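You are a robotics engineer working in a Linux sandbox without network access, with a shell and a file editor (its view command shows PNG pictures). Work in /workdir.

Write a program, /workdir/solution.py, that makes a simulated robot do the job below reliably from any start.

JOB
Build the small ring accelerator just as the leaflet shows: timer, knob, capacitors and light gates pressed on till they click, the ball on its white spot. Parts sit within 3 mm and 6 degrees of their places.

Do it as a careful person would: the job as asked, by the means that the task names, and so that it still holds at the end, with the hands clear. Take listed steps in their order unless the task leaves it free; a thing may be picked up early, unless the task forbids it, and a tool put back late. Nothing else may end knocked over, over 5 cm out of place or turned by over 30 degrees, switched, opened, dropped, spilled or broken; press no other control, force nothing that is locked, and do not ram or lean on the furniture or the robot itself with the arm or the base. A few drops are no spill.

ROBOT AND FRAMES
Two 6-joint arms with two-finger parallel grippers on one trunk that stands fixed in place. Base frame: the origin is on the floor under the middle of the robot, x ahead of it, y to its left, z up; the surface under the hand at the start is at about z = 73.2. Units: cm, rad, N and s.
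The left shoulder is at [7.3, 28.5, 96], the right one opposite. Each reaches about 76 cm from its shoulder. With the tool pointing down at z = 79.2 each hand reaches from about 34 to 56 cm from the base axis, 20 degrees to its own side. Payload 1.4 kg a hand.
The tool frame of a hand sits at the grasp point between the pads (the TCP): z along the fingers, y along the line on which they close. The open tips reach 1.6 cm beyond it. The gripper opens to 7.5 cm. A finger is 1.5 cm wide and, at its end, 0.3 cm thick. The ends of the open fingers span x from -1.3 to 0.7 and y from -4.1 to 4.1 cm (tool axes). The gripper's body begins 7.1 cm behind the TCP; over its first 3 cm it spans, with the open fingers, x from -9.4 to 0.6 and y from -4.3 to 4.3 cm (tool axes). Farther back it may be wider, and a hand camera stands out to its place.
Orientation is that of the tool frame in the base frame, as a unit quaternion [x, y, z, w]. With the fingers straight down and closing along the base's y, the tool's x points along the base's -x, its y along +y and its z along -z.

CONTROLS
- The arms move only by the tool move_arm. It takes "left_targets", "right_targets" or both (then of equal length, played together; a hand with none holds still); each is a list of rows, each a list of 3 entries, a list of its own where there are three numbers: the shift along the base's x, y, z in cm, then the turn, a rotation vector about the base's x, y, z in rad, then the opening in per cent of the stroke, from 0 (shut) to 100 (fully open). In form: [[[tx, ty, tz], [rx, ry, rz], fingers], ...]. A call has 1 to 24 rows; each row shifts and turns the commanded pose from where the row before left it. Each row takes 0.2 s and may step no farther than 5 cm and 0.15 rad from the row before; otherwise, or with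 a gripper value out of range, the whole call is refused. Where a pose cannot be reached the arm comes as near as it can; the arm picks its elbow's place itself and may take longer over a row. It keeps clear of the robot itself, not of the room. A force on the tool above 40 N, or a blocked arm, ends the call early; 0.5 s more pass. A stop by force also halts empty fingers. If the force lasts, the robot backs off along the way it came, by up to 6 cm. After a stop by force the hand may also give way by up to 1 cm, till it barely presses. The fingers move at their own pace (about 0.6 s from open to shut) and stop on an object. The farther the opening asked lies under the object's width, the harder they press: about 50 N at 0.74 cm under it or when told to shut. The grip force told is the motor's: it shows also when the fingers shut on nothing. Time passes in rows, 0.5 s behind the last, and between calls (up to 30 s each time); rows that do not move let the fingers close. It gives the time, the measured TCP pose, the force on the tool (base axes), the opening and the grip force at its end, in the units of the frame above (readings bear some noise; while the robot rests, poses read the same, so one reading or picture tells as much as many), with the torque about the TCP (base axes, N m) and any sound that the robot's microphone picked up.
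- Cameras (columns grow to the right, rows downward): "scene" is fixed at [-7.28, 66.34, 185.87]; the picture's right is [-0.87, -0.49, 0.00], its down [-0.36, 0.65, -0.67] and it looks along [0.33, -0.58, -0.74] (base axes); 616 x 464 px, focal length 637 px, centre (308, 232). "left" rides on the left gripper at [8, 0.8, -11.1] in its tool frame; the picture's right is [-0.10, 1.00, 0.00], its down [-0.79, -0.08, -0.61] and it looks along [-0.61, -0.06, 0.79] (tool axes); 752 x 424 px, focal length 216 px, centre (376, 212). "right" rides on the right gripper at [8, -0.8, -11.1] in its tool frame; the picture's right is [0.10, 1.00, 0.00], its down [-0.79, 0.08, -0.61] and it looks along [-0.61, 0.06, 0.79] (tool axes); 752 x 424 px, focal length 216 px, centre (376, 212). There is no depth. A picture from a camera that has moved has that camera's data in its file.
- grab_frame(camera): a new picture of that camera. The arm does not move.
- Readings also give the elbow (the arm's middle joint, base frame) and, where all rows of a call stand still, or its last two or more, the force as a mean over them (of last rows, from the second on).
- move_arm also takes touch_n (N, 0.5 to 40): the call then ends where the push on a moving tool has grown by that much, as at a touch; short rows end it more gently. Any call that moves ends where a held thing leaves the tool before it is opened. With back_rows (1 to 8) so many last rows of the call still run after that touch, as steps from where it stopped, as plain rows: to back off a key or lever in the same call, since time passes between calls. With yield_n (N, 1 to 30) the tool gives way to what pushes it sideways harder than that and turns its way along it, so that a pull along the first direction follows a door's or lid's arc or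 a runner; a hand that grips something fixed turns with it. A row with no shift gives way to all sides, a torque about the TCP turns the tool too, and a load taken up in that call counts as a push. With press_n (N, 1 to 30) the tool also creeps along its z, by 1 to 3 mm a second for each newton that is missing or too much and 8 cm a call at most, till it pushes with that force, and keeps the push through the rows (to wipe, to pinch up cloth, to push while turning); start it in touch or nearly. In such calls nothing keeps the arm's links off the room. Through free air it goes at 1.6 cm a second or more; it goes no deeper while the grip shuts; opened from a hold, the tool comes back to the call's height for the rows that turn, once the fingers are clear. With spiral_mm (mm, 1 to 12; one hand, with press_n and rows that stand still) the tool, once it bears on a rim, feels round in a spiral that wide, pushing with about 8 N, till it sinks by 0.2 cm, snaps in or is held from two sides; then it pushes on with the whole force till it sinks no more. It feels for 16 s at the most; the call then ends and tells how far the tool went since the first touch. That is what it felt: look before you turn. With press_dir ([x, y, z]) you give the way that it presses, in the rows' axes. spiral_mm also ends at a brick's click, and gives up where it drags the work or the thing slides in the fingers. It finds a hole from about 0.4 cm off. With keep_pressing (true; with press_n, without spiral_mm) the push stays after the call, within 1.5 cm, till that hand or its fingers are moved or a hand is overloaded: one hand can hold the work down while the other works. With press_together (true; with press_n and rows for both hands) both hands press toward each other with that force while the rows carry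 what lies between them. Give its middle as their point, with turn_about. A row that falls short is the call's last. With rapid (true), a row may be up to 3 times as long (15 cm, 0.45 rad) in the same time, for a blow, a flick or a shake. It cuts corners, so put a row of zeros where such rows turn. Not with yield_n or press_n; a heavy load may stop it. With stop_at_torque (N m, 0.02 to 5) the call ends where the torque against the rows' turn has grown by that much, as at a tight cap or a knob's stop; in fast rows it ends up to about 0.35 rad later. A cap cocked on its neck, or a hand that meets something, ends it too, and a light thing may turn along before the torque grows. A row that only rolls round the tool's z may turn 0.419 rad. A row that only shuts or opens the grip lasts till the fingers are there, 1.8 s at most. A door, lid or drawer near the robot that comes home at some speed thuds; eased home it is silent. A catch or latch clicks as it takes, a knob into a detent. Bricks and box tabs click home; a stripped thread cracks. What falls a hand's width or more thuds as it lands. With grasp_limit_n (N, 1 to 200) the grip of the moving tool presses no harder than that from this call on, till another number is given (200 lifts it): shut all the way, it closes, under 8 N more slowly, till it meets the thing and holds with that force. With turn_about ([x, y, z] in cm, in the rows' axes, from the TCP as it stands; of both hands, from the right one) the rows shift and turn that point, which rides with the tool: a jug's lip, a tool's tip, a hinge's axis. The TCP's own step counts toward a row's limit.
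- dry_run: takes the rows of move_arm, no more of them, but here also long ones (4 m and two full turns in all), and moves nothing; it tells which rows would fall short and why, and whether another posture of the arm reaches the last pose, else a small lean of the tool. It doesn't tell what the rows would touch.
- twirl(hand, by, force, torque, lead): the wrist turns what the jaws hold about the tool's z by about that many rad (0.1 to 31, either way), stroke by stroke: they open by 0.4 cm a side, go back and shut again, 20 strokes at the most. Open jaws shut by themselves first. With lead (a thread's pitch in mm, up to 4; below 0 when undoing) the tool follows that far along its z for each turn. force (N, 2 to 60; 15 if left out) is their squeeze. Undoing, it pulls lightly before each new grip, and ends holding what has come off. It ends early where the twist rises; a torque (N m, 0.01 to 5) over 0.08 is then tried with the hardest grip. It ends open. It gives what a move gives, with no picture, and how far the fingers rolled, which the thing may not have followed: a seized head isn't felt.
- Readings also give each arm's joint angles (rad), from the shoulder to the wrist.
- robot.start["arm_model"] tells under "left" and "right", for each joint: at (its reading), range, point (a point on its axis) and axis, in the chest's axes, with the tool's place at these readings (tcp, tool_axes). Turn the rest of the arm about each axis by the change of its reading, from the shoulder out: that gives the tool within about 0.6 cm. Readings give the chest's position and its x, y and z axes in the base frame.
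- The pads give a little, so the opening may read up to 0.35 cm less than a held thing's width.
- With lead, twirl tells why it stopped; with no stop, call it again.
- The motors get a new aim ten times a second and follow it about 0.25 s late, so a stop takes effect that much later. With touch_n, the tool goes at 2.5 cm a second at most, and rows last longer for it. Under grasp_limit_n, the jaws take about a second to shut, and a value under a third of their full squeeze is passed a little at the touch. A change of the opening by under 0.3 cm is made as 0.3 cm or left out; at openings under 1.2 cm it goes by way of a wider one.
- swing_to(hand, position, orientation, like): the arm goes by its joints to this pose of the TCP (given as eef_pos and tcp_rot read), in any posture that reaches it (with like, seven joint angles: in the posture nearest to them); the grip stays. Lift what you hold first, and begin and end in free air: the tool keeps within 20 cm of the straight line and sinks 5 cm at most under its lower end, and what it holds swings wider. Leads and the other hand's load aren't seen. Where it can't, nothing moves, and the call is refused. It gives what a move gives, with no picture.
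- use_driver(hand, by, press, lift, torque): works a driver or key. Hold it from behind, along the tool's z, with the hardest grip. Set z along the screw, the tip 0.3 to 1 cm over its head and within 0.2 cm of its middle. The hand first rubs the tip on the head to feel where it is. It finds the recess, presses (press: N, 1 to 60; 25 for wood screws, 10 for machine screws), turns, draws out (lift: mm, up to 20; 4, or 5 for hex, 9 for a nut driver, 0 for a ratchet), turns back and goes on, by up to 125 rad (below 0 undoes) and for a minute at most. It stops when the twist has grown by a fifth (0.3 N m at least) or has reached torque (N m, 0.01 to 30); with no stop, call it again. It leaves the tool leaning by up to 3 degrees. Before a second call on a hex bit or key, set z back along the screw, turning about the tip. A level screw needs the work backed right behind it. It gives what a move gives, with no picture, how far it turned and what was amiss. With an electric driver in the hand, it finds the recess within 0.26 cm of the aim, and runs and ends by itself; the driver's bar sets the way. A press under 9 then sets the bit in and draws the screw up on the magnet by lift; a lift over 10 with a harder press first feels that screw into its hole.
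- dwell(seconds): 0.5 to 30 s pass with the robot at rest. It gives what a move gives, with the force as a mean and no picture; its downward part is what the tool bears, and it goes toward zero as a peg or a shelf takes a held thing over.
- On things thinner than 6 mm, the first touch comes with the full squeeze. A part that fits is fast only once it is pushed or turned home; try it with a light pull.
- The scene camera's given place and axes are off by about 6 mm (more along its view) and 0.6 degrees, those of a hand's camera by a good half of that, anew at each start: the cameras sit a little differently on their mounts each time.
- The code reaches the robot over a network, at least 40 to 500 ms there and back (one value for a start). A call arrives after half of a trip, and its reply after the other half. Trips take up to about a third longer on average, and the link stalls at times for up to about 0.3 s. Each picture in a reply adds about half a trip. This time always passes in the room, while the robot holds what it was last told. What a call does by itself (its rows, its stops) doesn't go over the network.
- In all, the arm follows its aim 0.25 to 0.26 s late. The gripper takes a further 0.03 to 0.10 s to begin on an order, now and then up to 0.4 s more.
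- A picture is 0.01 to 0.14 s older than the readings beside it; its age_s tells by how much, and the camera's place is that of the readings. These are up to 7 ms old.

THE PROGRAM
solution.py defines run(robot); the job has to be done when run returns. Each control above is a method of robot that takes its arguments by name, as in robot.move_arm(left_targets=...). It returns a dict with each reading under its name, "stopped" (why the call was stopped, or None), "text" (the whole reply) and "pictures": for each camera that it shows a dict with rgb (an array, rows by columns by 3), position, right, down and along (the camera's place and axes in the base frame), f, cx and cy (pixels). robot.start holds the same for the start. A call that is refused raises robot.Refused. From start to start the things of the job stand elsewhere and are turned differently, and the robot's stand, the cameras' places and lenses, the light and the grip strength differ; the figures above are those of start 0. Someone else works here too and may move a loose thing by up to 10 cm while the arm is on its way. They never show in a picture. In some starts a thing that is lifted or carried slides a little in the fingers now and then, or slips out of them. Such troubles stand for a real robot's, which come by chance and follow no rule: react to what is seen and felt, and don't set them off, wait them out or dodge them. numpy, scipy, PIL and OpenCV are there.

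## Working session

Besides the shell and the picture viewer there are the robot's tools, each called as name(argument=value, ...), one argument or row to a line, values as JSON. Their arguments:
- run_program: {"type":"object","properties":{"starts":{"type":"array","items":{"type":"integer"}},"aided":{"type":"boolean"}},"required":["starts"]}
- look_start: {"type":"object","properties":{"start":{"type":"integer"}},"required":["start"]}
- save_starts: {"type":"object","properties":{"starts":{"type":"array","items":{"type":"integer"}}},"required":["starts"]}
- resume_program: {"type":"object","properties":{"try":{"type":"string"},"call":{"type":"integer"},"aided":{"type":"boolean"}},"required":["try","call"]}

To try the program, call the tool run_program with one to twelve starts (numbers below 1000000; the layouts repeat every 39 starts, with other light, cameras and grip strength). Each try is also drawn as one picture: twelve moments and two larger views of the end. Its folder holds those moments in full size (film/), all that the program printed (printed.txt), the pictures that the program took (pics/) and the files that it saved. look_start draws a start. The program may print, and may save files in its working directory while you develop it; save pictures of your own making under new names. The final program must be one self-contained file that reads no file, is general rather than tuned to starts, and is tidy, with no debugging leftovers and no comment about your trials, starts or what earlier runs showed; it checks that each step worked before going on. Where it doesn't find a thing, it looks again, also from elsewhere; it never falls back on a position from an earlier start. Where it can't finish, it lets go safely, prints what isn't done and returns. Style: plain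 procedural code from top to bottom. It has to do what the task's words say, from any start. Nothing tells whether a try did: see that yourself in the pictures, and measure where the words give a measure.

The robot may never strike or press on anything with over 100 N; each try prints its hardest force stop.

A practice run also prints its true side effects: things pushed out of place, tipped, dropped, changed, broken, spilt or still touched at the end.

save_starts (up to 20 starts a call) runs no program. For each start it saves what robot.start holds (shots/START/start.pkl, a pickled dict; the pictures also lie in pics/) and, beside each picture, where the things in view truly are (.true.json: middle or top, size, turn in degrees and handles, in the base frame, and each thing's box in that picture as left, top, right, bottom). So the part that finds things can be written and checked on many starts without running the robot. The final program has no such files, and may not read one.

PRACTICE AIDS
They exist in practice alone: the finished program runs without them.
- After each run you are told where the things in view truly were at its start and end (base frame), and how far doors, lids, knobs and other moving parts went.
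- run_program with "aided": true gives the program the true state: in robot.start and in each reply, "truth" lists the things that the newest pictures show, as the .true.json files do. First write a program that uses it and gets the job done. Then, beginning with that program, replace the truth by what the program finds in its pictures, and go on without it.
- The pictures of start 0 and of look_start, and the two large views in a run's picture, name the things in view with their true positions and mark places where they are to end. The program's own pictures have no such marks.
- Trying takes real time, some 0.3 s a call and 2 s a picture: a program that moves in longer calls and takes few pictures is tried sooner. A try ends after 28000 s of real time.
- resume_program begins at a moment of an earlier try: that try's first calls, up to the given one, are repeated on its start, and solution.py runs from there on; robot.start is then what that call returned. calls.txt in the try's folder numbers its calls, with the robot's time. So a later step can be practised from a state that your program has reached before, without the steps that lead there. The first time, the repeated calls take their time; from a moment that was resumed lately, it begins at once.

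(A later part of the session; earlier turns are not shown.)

```bash
cd /workdir && cat src/6_plan.py; grep -n "BALL" src/2_shapes.py src/5_move.py src/3_fit.py
```

```text
# ---------------------------------------------------------------- planning
# A move takes one part with one grasp either to its place or to a stop on the mat.

MARGINS = np.array([(0.2, np.inf), (0.4, 1.5), (0.8, 0.5), (1.6, 0.2)])
STOP_COST = 3.0
PLAY = {"take": 1.0, "fetch": 2.2, "stop": 1.0, "place": 0.6}
# To fetch a far part the jaws may meet it askew; it turns to lie flat between them.
SKEWS = [(shift(z=1) @ turn("z", roll * DEG) @ turn("x", lean * DEG) @ shift(z=-1), 1 + np.hypot(roll, lean) / 8)
         for roll in (-24, -12, 0, 12, 24) for lean in (-24, -12, 0, 12, 24) if 0 < np.hypot(roll, lean) < 30]


def relief_levels(part):
    heights = relief(part)
    return np.array([widened(heights, margin) for margin in MARGINS[:, 0]])


def opened_hands(arm, openings):
    shut = hand_cloud(arm, 0)
    return shut + np.minimum(openings, STROKE)[:, None, None] * (hand_cloud(arm, 1) - shut)


def posture_costs(arm, kind, tools, q, purpose):
    """Joints near their limits, a straight elbow and leaning tools are poor; at a place, so is a slanting view."""
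    costs = 8 * (0.16 - slack(q)).clip(0)
    costs += (6 if purpose == "place" else 1.5) * (0.9 - q[:, 2]).clip(0) + 12 * (0.68 - q[:, 2]).clip(0)
    if purpose != "place":
        return costs + 0.4 * np.arccos(-tools[:, 2, 2].clip(-1, 1)) ** 2
    lean = np.arccos(-tools[:, 2, 2].clip(-1, 1))
    slant = np.arccos(tools[:, 2, :3] @ unit(arm.mount[:3, 3]))
    if kind is BALL:
        # The fingers are to close along the track, so that they keep the ball from rolling when it is let go.
        costs = costs + 12 * (tools[:, :3, 1] @ board_pose()[:3, 1]) ** 2
    return costs + (lean / (0.3 if kind.clicks else 0.5)) ** 2 + 1.5 * slant ** 2


def blind_costs(arm, kind, T, tools):
    """The robot's own shelf may hide a part from the hand's camera, at the grasp or above it."""
    eyes, middle = (tools @ arm.mount)[:, :3, 3], middle_of(kind, T)
    return sum(5.0 * ~in_sight(eyes + [-0.5, 0, up], middle - [back, 0, 0]) for up in (0, 5) for back in (0, min(kind.radius, 2)))


def viable_grasps(kind, T, purpose, skew=np.eye(4)):
    """The twins and grasps that come from above and clear both the part itself and its ground."""
    own = np.full(RELIEF_SIZE, MAT_TOP - 0.4, np.float32)
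    raise_relief(own, kind.shape, T)
    tools = (T @ kind.twins)[:, None] @ (kind.tools @ skew)
    twin, grasp = np.nonzero((tools[..., 2, 2] < -0.45) & (abs(tools[..., 2, 1]) < 0.3))
    free = headroom(own, carry(tools[twin, grasp], opened_hands(world.arms[0], kind.widths[grasp] + PLAY[purpose]))) > 0
    return twin[free], grasp[free]


def grasp_costs(kind, T, levels, purpose, skew=np.eye(4), viable=None):
    """For each arm and grasp: its cost on a part with pose T, and on which twin of that pose."""
    twin, grasp = viable or viable_grasps(kind, T, purpose, skew)
    tools = (T @ kind.twins)[twin] @ kind.tools[grasp] @ skew
    costs = np.full((2, len(kind.twins), len(kind.tools)), np.inf)
    for arm, table in zip(world.arms, costs):
        q, raised = joints_for(arm, np.array([tools, shift(z=2 + kind.engage) @ tools]))
        k = np.flatnonzero((slack(q) > 0.04) & (slack(raised) > 0.03))
        if len(k):
            hands = opened_hands(arm, kind.widths[grasp[k]] + PLAY[purpose])
            rooms = headroom(levels, carry(tools[k], hands))
            cost = posture_costs(arm, kind, tools[k], q[k], purpose)
            if T[0, 3] < SHELF_EDGE + 14:
                rooms = np.minimum(rooms, 10 * headroom(ROBOT_BODY, carry(stated_tool(arm, q[k]), hands)))
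                cost += blind_costs(arm, kind, T, tools[k])
            if purpose != "place":
                eyes = (tools[k] @ arm.mount)[:, :3, 3]
                cost += sum(2.0 * ~in_sight(eyes + [0, 0, up], middle_of(kind, T), levels[0]) for up in (0, 5))
            cost += 3 * (0.4 - rooms[0]).clip(0)
            cost += np.where(rooms < 0.12, MARGINS[:, 1:], 0).sum(0)
            table[twin[k], grasp[k]] = np.where(headroom(levels[-1], arm_cloud(arm, q[k])) > 0.5, cost, np.inf)
    return costs.min(1), costs.argmin(1)


def stops_for(kind, rest, levels):
    """Poses in which a part can be set down on free bits of the mat."""
    free = (levels[0] < MAT_TOP + 0.05) & on_mat(RELIEF_X, RELIEF_Y, 0.5)
    room = cv2.distanceTransform(free.astype(np.uint8), cv2.DIST_L2, 5) * GRAIN
    stops, points = [], kind.shape.points[::2]
    for arms in (world.arms, world.arms[1:]):
        away = np.max([abs(np.hypot(RELIEF_X - arm.base[0, 3], RELIEF_Y - arm.base[1, 3]) - 36) for arm in arms], 0)
        merit = np.where(room > 2.5, np.minimum(room, kind.radius + 5) - 0.3 * (away - 4).clip(0), -np.inf)
        for _ in range(5):
            cell = np.unravel_index(merit.argmax(), merit.shape)
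            if np.isfinite(merit[cell]):
                x, y = RELIEF_X[cell], RELIEF_Y[cell]
                merit[np.hypot(RELIEF_X - x, RELIEF_Y - y) < 4] = -np.inf
                poses = shift(x, y, MAT_TOP) @ turn("z", np.arange(0, 360 / len(kind.twins), 30) * DEG) @ rest
                clouds = carry(poses, points)
                stops += list(poses[(headroom(levels[2], clouds) > -0.1) & on_mat(clouds[..., 0], clouds[..., 1], 0.3).all(1)])
    return stops


def rests_of(kind):
    """The ways in which a part may be set down; any will do for a kind that has been upset."""
    return kind.rests if kind.name in world.upset else kind.rests[:kind.usual_rests]


def free_places(kind):
    return [place for place in kind.places if all(part.place is not place for part in world.parts)]


def plan_move(part, places):
    """The first move of the cheapest way to bring a part to one of the places or, without any, out of the way."""
    kind, levels = part.kind, relief_levels(part)
    ways = [(*grasp_costs(kind, part.pose, levels, "take"), np.eye(4), 0.0)]
    if (ways[0][0] + kind.costs + part.blame).min() > 3:
        ways += [(*grasp_costs(kind, part.pose, levels, "fetch", skew), skew, cost) for skew, cost in SKEWS]
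    offers = np.array([costs + extra for costs, _, _, extra in ways])
    taking = offers.min(0) + kind.costs + part.blame
    if not np.isfinite(taking).any():
        return None
    ends = [board_pose() @ shift(z=kind.drop) @ place for place in places]
    tables = [grasp_costs(kind, T, levels, "place") for T in ends]
    totals = np.array([costs for costs, _ in tables] + [np.full(taking.shape, np.inf)])
    stop_cost = STOP_COST + part.stops
    if (taking + totals).min() > taking.min() + totals.min() + stop_cost + 0.5 or not np.isfinite(totals).any():
        for rest in rests_of(kind):
            viable = viable_grasps(kind, shift(30, 0, MAT_TOP) @ rest, "stop")
            stops = [T for T in stops_for(kind, rest, levels) if places or norm(T[:2, 3] - part.pose[:2, 3]) > 8]
            tables += [grasp_costs(kind, T, levels, "stop", viable=viable) for T in stops]
            ends += stops
        at_stops = np.array([costs for costs, _ in tables[len(places):]]).reshape(-1, *taking.shape)
        direct = totals[:-1]
        onward = np.full(len(at_stops), np.inf if places else 0.0)
        for _ in range(4):
            totals = np.concatenate([direct, at_stops + stop_cost + onward[:, None, None], totals[-1:]])
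            onward = np.minimum(onward, (at_stops + kind.costs + totals.min(0)).min((1, 2)))
    end, a, g = np.unravel_index((taking + totals).argmin(), totals.shape)
    if not np.isfinite(taking[a, g] + totals[end, a, g]):
        return None
    _, twins, skew, askew = ways[offers[:, a, g].argmin()]
    twin_here, twin_there = kind.twins[twins[a, g]], kind.twins[tables[end][1][a, g]]
    return Record(part=part, arm=world.arms[a], index=(a, g), grasp=twin_here @ kind.tools[g], skew=skew,
                  width=kind.widths[g], play=PLAY["fetch" if askew else "take"], twin=twin_there @ inverse(twin_here),
                  place=places[end] if end < len(places) else None, end=ends[end], cost=taking[a, g] + totals[end, a, g])


def blame_for(move):
    """What a move that fails adds to the cost of its grasp and of those like it."""
    kind, (a, g) = move.part.kind, move.index
    unlike = norm(((kind.twins @ kind.tools[g])[:, None] - kind.tools)[..., :3, :].reshape(len(kind.twins), -1, 12)).min(0)
    return np.outer(np.where(np.arange(2) == a, 1, 0.3), np.exp(-unlike ** 2))


def in_the_way(part):
    """The nearest loose part of the kit without which this one could be moved."""
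    others = [other for other in world.parts if other is not part and other.pose is not None and other.kind.places]
    for other in sorted(others, key=lambda other: norm(other.pose[:3, 3] - part.pose[:3, 3]))[:4]:
        T, other.pose = other.pose, None
        move = plan_move(part, free_places(part.kind))
        other.pose = T
        if move is not None:
            return other
    return None


def ways_to_push(part):
    """The free shifts along the table that leave a part easier to grip, with their costs, the best ones first."""
    kind, levels, T = part.kind, relief_levels(part), laid_down(part.kind, part.pose)
    ground = widened(np.where(ROBOT_BODY > 0, MAT_TOP - MAT_THICKNESS, relief(part)).astype(np.float32), 0.2)

    def cost_at(end):
        reach = min(norm((end - arm.base)[:2, 3]) for arm in world.arms)
        from_shelf = np.hypot(end[0, 3] - SHELF_EDGE + 8, max(abs(end[1, 3]) - SHELF_HALF, 0)) - 8
        grasp = min((grasp_costs(kind, end, levels, "take")[0] + kind.costs + part.blame).min(), 15)
        return max(reach - 60, 0) + 3 * max(6 - from_shelf, 0) + 0.15 * (grasp + norm((end - board_pose())[:2, 3]))

    offers, staying = [], cost_at(T)
    for heading, length in itertools.product(np.arange(0, 360, 15) * DEG, (3, 5)):
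        way = length * np.array([np.cos(heading), np.sin(heading), 0])
        end = shift(*way) @ T
        room = headroom(ground, carry(shift(*np.outer(way, np.linspace(0.2, 1, 6))) @ T, kind.shape.points[::2])).min()
        if room > -0.3 and may_lie_at(*middle_of(kind, end)[:2]):
            gain = staying - cost_at(end)
            tried = sum(unit(way) @ unit(other) > 0.8 for other in part.vain_pushes)
            offers += [(2 * (room < -0.1) + 3 * tried - gain, way)] * int(gain > 0.1 * length)
    return sorted(offers, key=lambda offer: offer[0])


def plan_push(part):
    """The arm, the tool pose with the shut fingertips behind the part or else on it, and the shift to push it by."""
    kind, middle = part.kind, middle_of(part.kind, part.pose)
    heights, others = widened(relief(), 0.2), widened(relief(part), 0.4)
    top = carry(part.pose, kind.shape.points)[:, 2].max() - middle[2]
    yaw, lean, roll, behind = (grid.ravel() for grid in np.meshgrid(
        np.arange(0, 360, 15) * DEG, np.array([15, 35, 48, 55, 60]) * DEG, np.arange(0, 360, 30) * DEG,
        np.arange(-2.5, kind.radius + 2, 0.5)))
    turns = turn("z", yaw) @ turn("y", lean) @ DOWN @ turn("z", roll) @ shift(z=0.6 - FINGER_TIP)
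    offers = []
    for (way_cost, way), arm in itertools.product(ways_to_push(part)[:20], world.arms):
        hand, tools = hand_cloud(arm, 0), shift(*(middle - np.outer(behind, unit(way))).T) @ turns
        k = np.flatnonzero(slack(joints_for(arm, tools)) > 0.04)
        lifts = 0.1 - headroom(heights, carry(tools[k], hand[hand[:, 2] > -2.2]))
        tools = shift(z=lifts) @ tools[k]
        q = joints_for(arm, np.array([tools, shift(*way) @ tools, shift(z=1.5) @ tools]))
        costs = way_cost + 4 * lifts.clip(0) + 0.3 * abs(behind[k]) + 3 * (behind[k] < 0.5)
        costs += lean[k] ** 2 + 8 * (0.3 - slack(q).min(0)).clip(0)
        usable = (slack(q).min(0) > 0.04) & (lifts < top + 1) & ((behind[k] > 0) | (lifts > top))
        k = np.argsort(np.where(usable, costs, np.inf))[:min(usable.sum(), 1500)]
        body = hand[hand[:, 2] < -0.5]
        rooms = [headroom(others, carry(shift(*share * way) @ tools[k], body)) for share in (0, 0.5, 1)]
        rooms += [headroom(ROBOT_BODY, carry(stated_tool(arm, q[0, k]), hand)), headroom(others, arm_cloud(arm, q[0, k]))]
        offers += [(costs[i], arm, tools[i], way) for i in k[np.min(rooms, 0) > 0.4][:1]]
    return min(offers, key=lambda offer: offer[0])[1:] if offers else None


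def stop_for_load(arm):
    """The best stop for the part as it sits in the hand."""
    kind = Record(**{**vars(arm.load.kind), "tools": inverse(arm.in_hand)[None], "widths": np.array([arm.width])})
    levels, a, offers = relief_levels(arm.load), int(arm is world.arms[1]), []
    for rest in rests_of(kind):
        viable = viable_grasps(kind, shift(30, 0, MAT_TOP) @ rest, "stop")
        for T in stops_for(kind, rest, levels):
            costs, twins = grasp_costs(kind, T, levels, "stop", viable=viable)
            offers.append((costs[a, 0], T @ kind.twins[twins[a, 0]]))
    cost, T = min(offers, key=lambda offer: offer[0], default=(np.inf, None))
    if not np.isfinite(cost):
        raise Trouble("there is no room to set the part down")
    return T
src/2_shapes.py:211:BALL_RADIUS = 0.7
src/2_shapes.py:323:TRACK_LINE = shift(z=1.92 + BALL_RADIUS) @ np.concatenate([HALF_LAP, turn("z", PI) @ HALF_LAP])
src/2_shapes.py:328:    white_spot = shift(3.65, -8, 1.92 + BALL_RADIUS) @ turn("y", 4 * DEG)
src/2_shapes.py:332:    kind.widths, kind.costs = np.full(4, 2 * BALL_RADIUS), np.array([0, 1.5, 30, 36])
src/2_shapes.py:334:    kind.rests = shift(z=[BALL_RADIUS])
src/2_shapes.py:350:ORANGE_COIL, BLUE_COIL, CURVE, BALL = coil_kind("orange", 0), coil_kind("blue", PI), curve_kind(), ball_kind()
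src/2_shapes.py:364:STEPS = [CAPACITOR, TIMER, KNOB, BLUE_COIL, ORANGE_COIL, CURVE, CLIP, GATE, BALL]
```

```bash
cd /workdir && cat dev/hooks.py dev/t_a.py dev/t_r.py mk.sh dev/t.sh dev/m.sh dev/n.sh dev/s.py dev/x1.py dev/ed.py dev/ball.py; sed -n 1,60p dev/off.py; ls runs/023_start30/pics | wc -l; ls runs/023_start30/pics | tail -4; ls runs/023_start33/pics | wc -l
```

```text
# ---- development hooks
import pickle, os, time, sys, traceback
np.set_printoptions(precision=2, suppress=True, linewidth=200)
LOG = []
T0 = time.time()
SHOW = Record(n=0, on=True, pic=0, call=0)
def note(*a):
    with open('notes.txt', 'a') as f: print(f"[{time.time()-T0:.0f}s c{SHOW.call} p{SHOW.pic}]", *[round(float(v), 2) if isinstance(v, (float, np.floating)) else v for v in a], file=f if SHOW.on else sys.stdout)
def overlay(view, items, screens=(), z=None, size=520):
    rgb = (view.light.clip(0, 1) ** (1 / 2.2) * 255).astype(np.uint8)
    uvs = [visible_edges(view, s, T, screens).pixels for s, T in items]
    a = np.concatenate(uvs + [np.zeros((0, 2))])
    if not len(a): a = np.array([[0, 0], view.size])
    crop = np.r_[np.maximum(a.min(0) - 22, 0), np.minimum(a.max(0) + 22, view.size)].astype(int)
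    z = z or min(6, size / max(crop[2:] - crop[:2]) if max(crop[2:] - crop[:2]) < 300 else 1.6)
    im = cv2.resize(rgb[crop[1]:crop[3], crop[0]:crop[2]], None, fx=z, fy=z, interpolation=cv2.INTER_CUBIC)
    for uv, col in zip(uvs, [(0, 255, 255), (255, 0, 255), (255, 255, 0)] * 9):
        for u, v in (uv - crop[:2] + .5) * z - .5: cv2.circle(im, (int(round(u * 16)), int(round(v * 16))), 12, col, -1, cv2.LINE_AA, 4)
    return im[::-1, ::-1].copy()
def show(tag, view, shape, fit, screens=()):
    if not SHOW.on or fit is None: return
    os.makedirs('show', exist_ok=True); SHOW.n += 1
    im = overlay(view, [(shape, fit.pose)], screens)
    cv2.putText(im, f"p{SHOW.pic} {tag} {fit.score:.2f}", (4, 16), 0, .5, (255, 255, 255), 1)
    cv2.imwrite(f'show/{SHOW.pic:03d}_{SHOW.n:04d}_{tag}.jpg', im[:, :, ::-1])
class Logged:
    def __init__(s, r):
        s.r = r; s.start = r.start; s.Refused = r.Refused; s.keep('start', {}, r.start)
    def keep(s, name, kw, r):
        d = {k: r[k] for k in r.keys() if k != 'pictures'}; d['call'] = name; d['args'] = kw
        if r.get('pictures'):
            d['pictures'] = {c: {k: (cv2.imencode('.png', np.asarray(p[k]))[1] if k == 'rgb' else p[k]) for k in p.keys()} for c, p in r['pictures'].items()}
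        if hasattr(world, 'state'): d['state'] = world.state.copy()
        if name == 'grab_frame': d['world'] = world_dict()
        with open('log.pkl', 'ab') as f: pickle.dump(d, f)
        if 'truth' in d: SHOW.truth = d['truth']
    def __getattr__(s, name):
        def call(**kw):
            SHOW.call += 1; SHOW.pic += name == 'grab_frame'
            r = getattr(s.r, name)(**kw); s.keep(name, kw, r)
            odd = [l for l in r['text'].split('\n') if l and not l.startswith(('left_', 'right_', 'chest', 'time', 'stops so far', 'right joints', 'left joints', 'head pan')) and 'as much as was asked' not in l]
            if odd and name != 'grab_frame': note('TEXT', odd)
            return r
        return call
_run = run
def run(robot):
    try: _run(Logged(robot))
    except Exception as e: note(traceback.format_exc()); print('CRASH', repr(e))
    import resource; note('END', 'cpu', time.process_time(), 'MB', resource.getrusage(resource.RUSAGE_SELF).ru_maxrss // 1024)
def world_dict():
    d = {k: v for k, v in world.__dict__.items() if k not in ('robot', 'reply', 'built', 'fixed', 'parts', 'arms')}
    def place(p): return None if p.place is None else [q is p.place for q in p.kind.places].index(True)
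    d['parts'] = [{**p.__dict__, 'kind': p.kind.name, 'place': place(p), 'blame': 0} for p in world.parts]
    d['arms'] = [{**a.__dict__, 'load': None if a.load is None else [p is a.load for p in world.parts].index(True)} for a in world.arms]
    d['SHOW'] = (SHOW.call, SHOW.pic)
    return d
def save_world():
    """a checkpoint to resume from"""
    os.makedirs('cp', exist_ok=True)
    pickle.dump(world_dict(), open(f'cp/{SHOW.call:04d}.pkl', 'wb')); note('CHECKPOINT', SHOW.call)
try: START = int(os.getcwd().split('_start')[-1])
except ValueError: START = 0
CAP = Record(time=1e9, troubles=3)
def checkpoint(kind):
    save_world()
    return time.time() - T0 > CAP.time or sum(p.failures for p in world.parts if p.kind is kind) >= CAP.troubles
def set_up_resume(robot, path):
    load_world(robot, path)
    read_arms(robot.start)
    for arm in world.arms: arm.aim = stated_tool(arm, arm.q)
def load_world(robot, path):
    d = pickle.load(open(path, 'rb')) if isinstance(path, str) else dict(path); SHOW.call, SHOW.pic = d.pop('SHOW')
    world.__dict__.update(d); world.robot = robot
    world.parts = [Record(**p) for p in d['parts']]
    for p in world.parts:
        p.__dict__.setdefault('vain_pushes', [])
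        p.kind = [k for k in BY_SIZE if k.name == p.kind][0]
        if p.place is not None: p.place = p.kind.places[p.place]
    world.arms = [Record(**a) for a in d['arms']]
    for a in world.arms:
        if a.load is not None: a.load = world.parts[a.load]
    world.fixed = fixed_relief()
    world.built = joined([(BARE_BOARD, shift())] + [(p.kind.shape, p.place) for p in world.parts if p.place is not None])


def run(robot):
    CAP.time, CAP.troubles = 4000, 12
    set_up(robot)
    prepare()
    save_world()
    for kind in STEPS:
        needs = {"knob": [TIMER], "light gate": [BLUE_COIL, ORANGE_COIL], "ball": [ORANGE_COIL]}.get(kind.name, [])
        if time.time() - T0 < CAP.time and not any(loose(k) for k in needs): build(kind)
    finish()
    note("MISSING", [part.kind.name for part in world.parts if part.kind.places and part.place is None])


def run(robot):
    CAP.time, CAP.troubles = 900, 6
    set_up_resume(robot, '/workdir/runs/020_start79/cp/0419.pkl')
    build(CURVE)
    note("MISSING", [part.kind.name for part in world.parts if part.kind.places and part.place is None])
#!/bin/bash
# mk.sh [extra files]: development build
cd /workdir; cat src/*.py "$@" dev/hooks.py > solution.py; python -m py_compile solution.py && wc -l solution.py
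#!/bin/bash
# t.sh run starts... : one line per move, troubles in full
r=$1; shift
for s in "$@"; do echo "== $s"; cd /workdir/runs/$(printf %03d $r)_start$s
python - <<'PY'
import re
out=[]; 
for l in open('notes.txt'):
    m=re.match(r'\[(\d+)s c(\d+) p(\d+)\] +(.*)',l)
    if not m: out.append(l.strip()[:100]); continue
    t,c,p,x=m.groups()
    if x.startswith('MOVE'):
        w=x.split(); k=re.match(r'MOVE (drag )?(.*?) (left|right)',x)
        name={'capacitor':'C','timer':'T','knob':'K','blue coil':'Bc','orange coil':'Oc','track curve':'V','lock clip':'L','light gate':'G','ball':'O'}.get(k.group(2),k.group(2))
        out.append(name+k.group(3)[0]+('~' if k.group(1) else '' if ' True ' in x else '>')+('*' if re.search(r' 2\.2 to',x) else '')+c)
    elif x.startswith('TROUBLE'): out.append(f'\n  [c{c} p{p} {x[8:]}]')
    elif x.startswith('felt'): out[-1]+='f'
    elif x.startswith('stuck'): out[-1]+='!'
    elif x.startswith('SLID'): out[-1]+='s'
    elif x.startswith(('MISSING','END','Trace')): out.append(x[:150])
    elif 'thud' in x: out[-1]+='(thud)'
print(' '.join(out))
PY
done
#!/bin/bash
# m.sh run start [from [to]]: the moves and troubles
cd /workdir/runs/$(printf %03d $1)_start$2
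awk -v a=${3:-0} -v b=${4:-99999} '{c=$2; sub(/^c/,"",c); if ($1 !~ /^\[/ || (c+0>=a && c+0<=b)) print}' notes.txt | grep -E 'MOVE|TROUBLE|END|SLID|felt|held at|pressed|Error|MISSING' | sed -E 's/^\[[0-9]+s /[/; s/ +/ /g; s/\[ /[/g; s/ \]/]/g; s/(\.[0-9])[0-9]+/\1/g; s/(held at|felt|pressed|stuck)( True| False)? \[([^ ]+ [^ ]+ [^ ]+)[^]]*\].*/\1\2 [\3]/; s/(MOVE.*) \[[^]]*\]$/\1/; s/ 7[0-9]\.[0-9]?\]/]/g' | cut -c1-110
#!/bin/bash
# n.sh run start [from-call [to-call]] : notes without the noise
cd /workdir/runs/$(printf %03d $1)_start$2
awk -v a=${3:-0} -v b=${4:-99999} '{c=$2; sub(/^c/,"",c); if ($1 !~ /^\[/ || (c+0>=a && c+0<=b)) print}' notes.txt | grep -v -e "head pan" -e '\] seen' -e '\] learn' -e CHECKPOINT | sed -E 's/^\[[0-9]+s /[/; s/ +/ /g; s/\[ /[/g; s/(\.[0-9])[0-9]+/\1/g' | cut -c1-170
# s.py run start pattern [pattern...] : sheet of overlays; pattern = pic[:tag]
import sys,glob,cv2,numpy as np
d=f'/workdir/runs/{int(sys.argv[1]):03d}_start{sys.argv[2]}/show'; ims=[]; size=330
for p in sys.argv[3:]:
    n,_,t=p.partition(':'); fs=sorted(glob.glob(f'{d}/{int(n):03d}_*{t}*.jpg'))
    for f in fs[-1:]:
        im=cv2.imread(f); k=size/max(im.shape[:2]); im=cv2.resize(im,None,fx=k,fy=k,interpolation=cv2.INTER_AREA)
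        ims.append(np.pad(im,((0,size-im.shape[0]),(0,size-im.shape[1]),(0,0))))
n=min(4,len(ims))
while len(ims)%n: ims.append(ims[0]*0)
cv2.imwrite('/workdir/v/a.png',np.vstack([np.hstack(ims[i:i+n]) for i in range(0,len(ims),n)]))
from off import *
def at(run,s,pic):
    L=log(run,s); n=0
    for i,e in enumerate(L):
        if e['call']=='grab_frame':
            n+=1
            if n==pic:
                S.load_world(None,e['world']); read_arms([x for x in L[:i] if x['call']!='grab_frame'][-1]); arm=world.arms[e['args']['camera']=='right']
                return make_view(arm,decode(e['pictures'][arm.name]))
if __name__=='__main__':
  for pic in (159,162,165,168):
    v=at(18,92,pic); p=[p for p in world.parts if p.kind is BALL][0]
    f=recheck(v,p,True); print(pic,f.match,f.score,f.pose[:3,3],p.pose[:3,3])
  for run,s,pic,kind,xy in ((18,91,24,CAPACITOR,(18,-32)),(18,94,37,CAPACITOR,(46,-28)),(18,94,140,CLIP,(66,55)),(18,86,54,BLUE_COIL,(18,-37)),(18,97,111,CLIP,(19,14)),(18,92,159,BALL,(47,-80))):
    at(run,s,pic); p=min([p for p in world.parts if p.kind is kind and p.pose is not None],key=lambda p:norm(p.pose[:2,3]-xy)); p.blame=0
    m=plan_move(p,free_places(kind))
    print(s,kind.name,m and (m.arm.name,m.width,m.play,round(m.cost,1),(p.pose@m.grasp)[:3,2],(p.pose@m.grasp)[:3,0],joints_for(m.arm,p.pose@m.grasp)[2].round(2),m.place is not None))
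def sub(f,a,b,n=1):
    f='/workdir/'+f; s=open(f).read(); assert a in s,(f,a); open(f,'w').write(s.replace(a,b) if n==0 else s.replace(a,b,n))
def between(f,a,b,new):
    """replace from the start of a up to (not including) b"""
    f='/workdir/'+f; s=open(f).read(); i=s.index(a); j=len(s) if b is None else s.index(b,i+1); open(f,'w').write(s[:i]+new+s[j:])
from off import *
import re
for d in sorted(glob.glob('/workdir/runs/%s_start*'%sys.argv[1])):
    n,s=int(d.split('/')[-1][:3]),int(d.split('start')[-1])
    if not os.path.exists(d+'/notes.txt'): continue
    txt=open(d+'/notes.txt').read()
    want={int(p)+1:c for p,c in re.findall(r'p(\d+)\] +caged [\d.]+ \[(.*?)\]',txt)}
    seen={int(p):c for p,c in re.findall(r'p(\d+)\] +in track \(([\d.]+, [\d.]+, array\(\[ *[-\d.]+)',txt)}
    L=log(n,s); B=None; rows=[]; pic=0
    for i,e in enumerate(L):
        if e['call']!='grab_frame': continue
        pic+=1; got={t['name']:t for t in e.get('truth') or []}
        B=got.get('ring board',B)
        if pic in want:
            p=[np.nan]*3
            if 'running ball' in got: p=carry(inverse(shift(*B['centre'][:2])@turn('z',B['yaw']*DEG)),[got['running ball']['centre']])[0]
            rows.append(f"p{pic} true {p[0]:.2f} saw {seen.get(pic,'-').replace('array([','').replace(',','')} h{want[pic].split()[2]}")
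    print(s,' | '.join(rows))
# offline access to logged tries
import sys, pickle, glob, os, numpy as np, cv2
sys.path.insert(0,'/workdir')
import solution as S
from solution import *
S.SHOW.on=False
def rundir(n,start=None): return sorted(glob.glob(f'/workdir/runs/{n:03d}_start{"*" if start is None else start}'))[0]
def log(n,start=None):
    out=[]
    with open(rundir(n,start)+'/log.pkl','rb') as f:
        while True:
            try: out.append(pickle.load(f))
            except EOFError: return out
def decode(p): return {**p,'rgb':cv2.imdecode(p['rgb'],1)}
def boot(L):
    st=dict(L[0]); st['pictures']={c:decode(p) for c,p in st['pictures'].items()}
    set_up(Record(start=st))
def views(L,final=True,only=None):
    """picture number -> view"""
    out={}; n=0; last=[e for e in L if 'state' in e][-1]['state']
    for i,e in enumerate(L[1:],1):
        if e['call']!='grab_frame':
            read_arms(e); continue
        n+=1; c=e['args']['camera']
        if c=='scene' or (only and n not in only): continue
        world.state=(last if final else e['state']).copy()
        v=make_view(world.arms[c=='right'],decode(e['pictures'][c])); v.truth=e.get('truth'); v.n=n; v.call=i; v.state=world.state; out[n]=v
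    return out
def rgb8(v): return (v.light.clip(0,1)**(1/2.2)*255).astype(np.uint8)
def sheet(ims,n,path='/workdir/v/a.png'):
    H=max(i.shape[0] for i in ims);W=max(i.shape[1] for i in ims)
    ims=[np.pad(i,((0,H-i.shape[0]),(0,W-i.shape[1]),(0,0))) for i in ims]
    while len(ims)%n: ims.append(ims[0]*0)
    cv2.imwrite(path,np.vstack([np.hstack(ims[i:i+n]) for i in range(0,len(ims),n)])[:,:,::-1])
def scat(x,y,lim,title='',c=None,n=300):
    im=np.full((n,n,3),255,np.uint8); P=lambda a,b:(int((a-lim[0])/(lim[1]-lim[0])*n),int(n-(b-lim[2])/(lim[3]-lim[2])*n))
    cv2.line(im,P(lim[0],0),P(lim[1],0),(170,)*3); cv2.line(im,P(0,lim[2]),P(0,lim[3]),(170,)*3); cv2.line(im,P(-999,-999),P(999,999),(210,)*3); cv2.rectangle(im,(0,0),(n-1,n-1),(0,0,0))
    for i,(a,b) in enumerate(zip(x,y)): cv2.circle(im,P(a,b),2,[(0,0,220),(220,0,0),(0,160,0),(0,0,0)][0 if c is None else int(c[i])],-1)
    cv2.putText(im,title,(4,14),0,.45,(0,0,0)); return im
386
989_right.json
989_right.png
998_right.json
998_right.png
922
```

```bash
cd /workdir && sed -n 1,3p runs/023_start30/calls.txt | cut -c1-250; echo; awk 'NR>=850 && NR<=905' runs/023_start30/calls.txt | cut -c1-170; ls runs/023_start30/pics | grep png | sort -n | tr '\n' ' ' | tail -c 1300; cat runs/023_start30/pics/989_right.json; sed -n 315,364p src/2_shapes.py
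```

```text
1 2.6 s move_arm
2 5.1 s move_arm
3 5.4 s grab_frame

850 1270.5 s grab_frame
851 1272.0 s move_arm
852 1277.7 s move_arm
853 1278.6 s move_arm
854 1279.0 s grab_frame
855 1280.8 s move_arm
856 1281.8 s move_arm
857 1282.8 s move_arm
858 1283.1 s grab_frame
859 1284.9 s move_arm
860 1285.9 s move_arm
861 1286.9 s move_arm
862 1287.9 s move_arm
863 1288.9 s move_arm
864 1289.9 s move_arm
865 1290.9 s move_arm
866 1291.9 s move_arm
867 1292.9 s move_arm
868 1294.2 s move_arm
869 1295.4 s move_arm
870 1296.6 s move_arm
871 1298.0 s move_arm
872 1299.2 s move_arm
873 1300.4 s move_arm
874 1302.6 s move_arm
875 1303.9 s move_arm
876 1304.9 s move_arm
877 1305.9 s move_arm
878 1306.9 s move_arm
879 1310.7 s move_arm
880 1311.0 s grab_frame
881 1313.4 s move_arm
882 1314.5 s move_arm
883 1315.5 s move_arm
884 1315.9 s grab_frame
885 1317.1 s move_arm
886 1318.1 s move_arm
887 1319.3 s move_arm
888 1320.6 s move_arm
889 1321.9 s dwell
890 1323.2 s dwell
891 1324.3 s move_arm
892 1325.3 s move_arm
893 1326.3 s move_arm
894 1328.3 s move_arm
895 1328.6 s grab_frame
896 1331.2 s move_arm
897 1332.2 s move_arm
898 1333.7 s move_arm
899 1334.7 s move_arm
900 1335.1 s grab_frame
901 1336.4 s move_arm
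902 1337.7 s move_arm
903 1338.9 s move_arm
904 1340.3 s dwell
905 1341.6 s dwell
eft.png 627_left.png 630_left.png 645_left.png 647_left.png 651_left.png 654_left.png 657_left.png 673_left.png 676_left.png 681_left.png 684_left.png 688_left.png 703_left.png 705_left.png 709_left.png 715_left.png 731_right.png 736_right.png 739_right.png 742_right.png 761_right.png 764_left.png 768_left.png 771_left.png 774_left.png 800_left.png 803_right.png 807_right.png 814_right.png 828_right.png 832_right.png 836_right.png 849_right.png 856_right.png 859_right.png 862_right.png 882_right.png 888_right.png 892_right.png 907_right.png 911_right.png 915_right.png 919_right.png 941_right.png 946_right.png 957_right.png 962_right.png 972_right.png 976_right.png 984_right.png 989_right.png 998_right.png 1003_right.png 1011_right.png 1016_right.png 1024_right.png 1028_right.png 1036_right.png 1041_right.png 1049_right.png 1053_right.png 1062_right.png 1066_right.png 1074_right.png 1078_right.png 1086_right.png 1092_right.png 1100_right.png 1105_right.png 1114_right.png 1120_right.png 1131_right.png 1135_right.png 1144_right.png 1149_right.png 1159_right.png 1164_right.png 1172_right.png 1179_right.png 1187_right.png 1193_right.png 1202_right.png 1211_right.png 1220_right.png 1226_right.png 1234_right.png 1241_right.png 1253_right.png 1259_right.png 1268_right.png 1273_right.png {"position": [50.24, -44.86, 81.4], "right": [0.1881, 0.9812, -0.043], "down": [0.3767, -0.0317, 0.9258], "along": [0.9071, -0.1903, -0.3756], "f": 215.7, "cx": 376.0, "cy": 212.0, "age_s": 0.032}        grasps += [(shift(x=-8) @ turn("z", angle * DEG) @ shift(x=8) @ tool, width, cost + extra)
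                   for angle, extra in ((0, 0), (-15, 0.7), (15, 0.7), (-30, 1.8), (30, 1.8))]
    places = [shift(x) @ turn("z", k * PI / 2) @ CURVE_MIDDLE for k, x in enumerate((5, -5, -5, 5))]
    return make_kind("track curve", "grey", curve_shape(), (-0.7, 0, 1.2), grasps + pinches("z", TRACK_HEIGHT, [(0, 0, 1.3)], 1),
                     places, rims=[TRACK_HEIGHT, PIN_HEIGHT], berth=0.15)


HALF_LAP = np.concatenate([shift(np.arange(-5, 5, 0.2), -8), shift(x=5) @ turn("z", np.arange(0, PI, 0.025)) @ shift(y=-8)])
TRACK_LINE = shift(z=1.92 + BALL_RADIUS) @ np.concatenate([HALF_LAP, turn("z", PI) @ HALF_LAP])


def ball_kind():
    """Its place is tilted, so that the fingers lean away from the coil. The last two grasps take it from the track."""
    white_spot = shift(3.65, -8, 1.92 + BALL_RADIUS) @ turn("y", 4 * DEG)
    kind = make_kind("ball", "pale", ball_shape(), (0, 0, 0), [], [white_spot], 24, drop=0.6)
    kind.tools = np.array([turn("y", PI) @ shift(x, 0, depth - FINGER_TIP)
                           for x, depth in ((0.05, 0.28), (-0.25, 0.25), (0.05, -0.35), (-0.4, -0.35))])
    kind.widths, kind.costs = np.full(4, 2 * BALL_RADIUS), np.array([0, 1.5, 30, 36])
    kind.twins = np.concatenate([kind.twins @ turn("y", pitch * DEG) for pitch in range(-50, 31, 10)])
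    kind.rests = shift(z=[BALL_RADIUS])
    return kind


SIDEWAYS = ((1, 0, 0), (0, 0, -1))
TIMER = make_kind("timer", "purple", timer_shape(), (0, 0, 1.2),
                  pinches("y", 4, [(0, 0, 1.6)]) + pinches("y", 4, [(-1.5, 0, 1.6), (1.5, 0, 1.6)], 1)
                  + pinches("x", 6.4, [(0, 0, 1.6)], 1) + pinches("z", TIMER_HEIGHT, [(-0.5, 0, 1.2)], 1),
                  [shift()], rims=[SOCKET_HEIGHT], clicks=True)
CAPACITOR = make_kind("capacitor", "red", capacitor_shape(), (0, 0, 1.7),
                      pinches("y", 4, [(0, 0, 1.8)])
                      + pinches("y", 4, [(x, 0, z) for x in (-0.5, 0.5) for z in (1.8, 2.6)], 0.3, step=5)
                      + pinches("x", 2.2, [(0, 0, 2.2)]) + pinches("z", 3.4, [(0, 0, 1.7)], 0.3),
                      [shift(x=-7.6), shift(x=7.6)], 2, SIDEWAYS, [SOCKET_HEIGHT], True)
KNOB = make_kind("knob", "pale", knob_shape(), (0, 0, 0.85), pinches("y", 1.94, [(0, 0, 1.1)]) + pinches("z", 1.7, [(0, 0, 0.85)], 1),
                 [shift(SHAFT_X, 0, TIMER_HEIGHT + 0.23)], 24, rims=[1.15], clicks=True)
ORANGE_COIL, BLUE_COIL, CURVE, BALL = coil_kind("orange", 0), coil_kind("blue", PI), curve_kind(), ball_kind()
CLIP = make_kind("lock clip", "yellow", clip_shape(), (0, 0, 1.2),
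                 pinches("x", 1.2, [(0, 0, 2.4)]) + pinches("y", 1.44, [(0, 0, 2.4)]) + pinches("x", 1.2, [(0, 0, 2.8)], 0.3)
                 + pinches("y", 1.44, [(0, 0, 2.85)], 0.3) + pinches("z", 3.28, [(0, 0, 1.64)], 1),
                 [shift(x, y, EYELET_HEIGHT) @ turn("z", 0 if y else PI / 2)
                  for x, y in ((-5, -10.7), (5, -10.7), (-5, 10.7), (5, 10.7), (-15.7, 0), (15.7, 0))],
                 2, rims=[PIN_HEIGHT - EYELET_HEIGHT])
GATE = make_kind("light gate", "dark", gate_shape(), (0, 0, 1.75),
                 pinches("y", 3.4, [(0, 0, 2.05)]) + pinches("y", 3.4, [(x, 0, 2.15) for x in (-0.45, -0.2, 0.2, 0.45)], 0.4, step=5)
                 + pinches("y", 3.4, [(0, 0, 1.3), (0, 0, 2.5)], 3)
                 + pinches("x", 1.3, [(0, 0, 2.2)])
                 + pinches("z", 2.78, [(x, y, 1.39) for x in (-0.3, 0.3) for y in (-1.21, 1.21)], 2),
                 [shift(-3.5, -8, TRACK_HEIGHT), shift(3.5, 8, TRACK_HEIGHT)], 2, SIDEWAYS, [0.65], True)
DISC = make_kind("green disc", "lime", disc_shape(), (0, 0, 0.3), [], [], 24)
STEPS = [CAPACITOR, TIMER, KNOB, BLUE_COIL, ORANGE_COIL, CURVE, CLIP, GATE, BALL]
```

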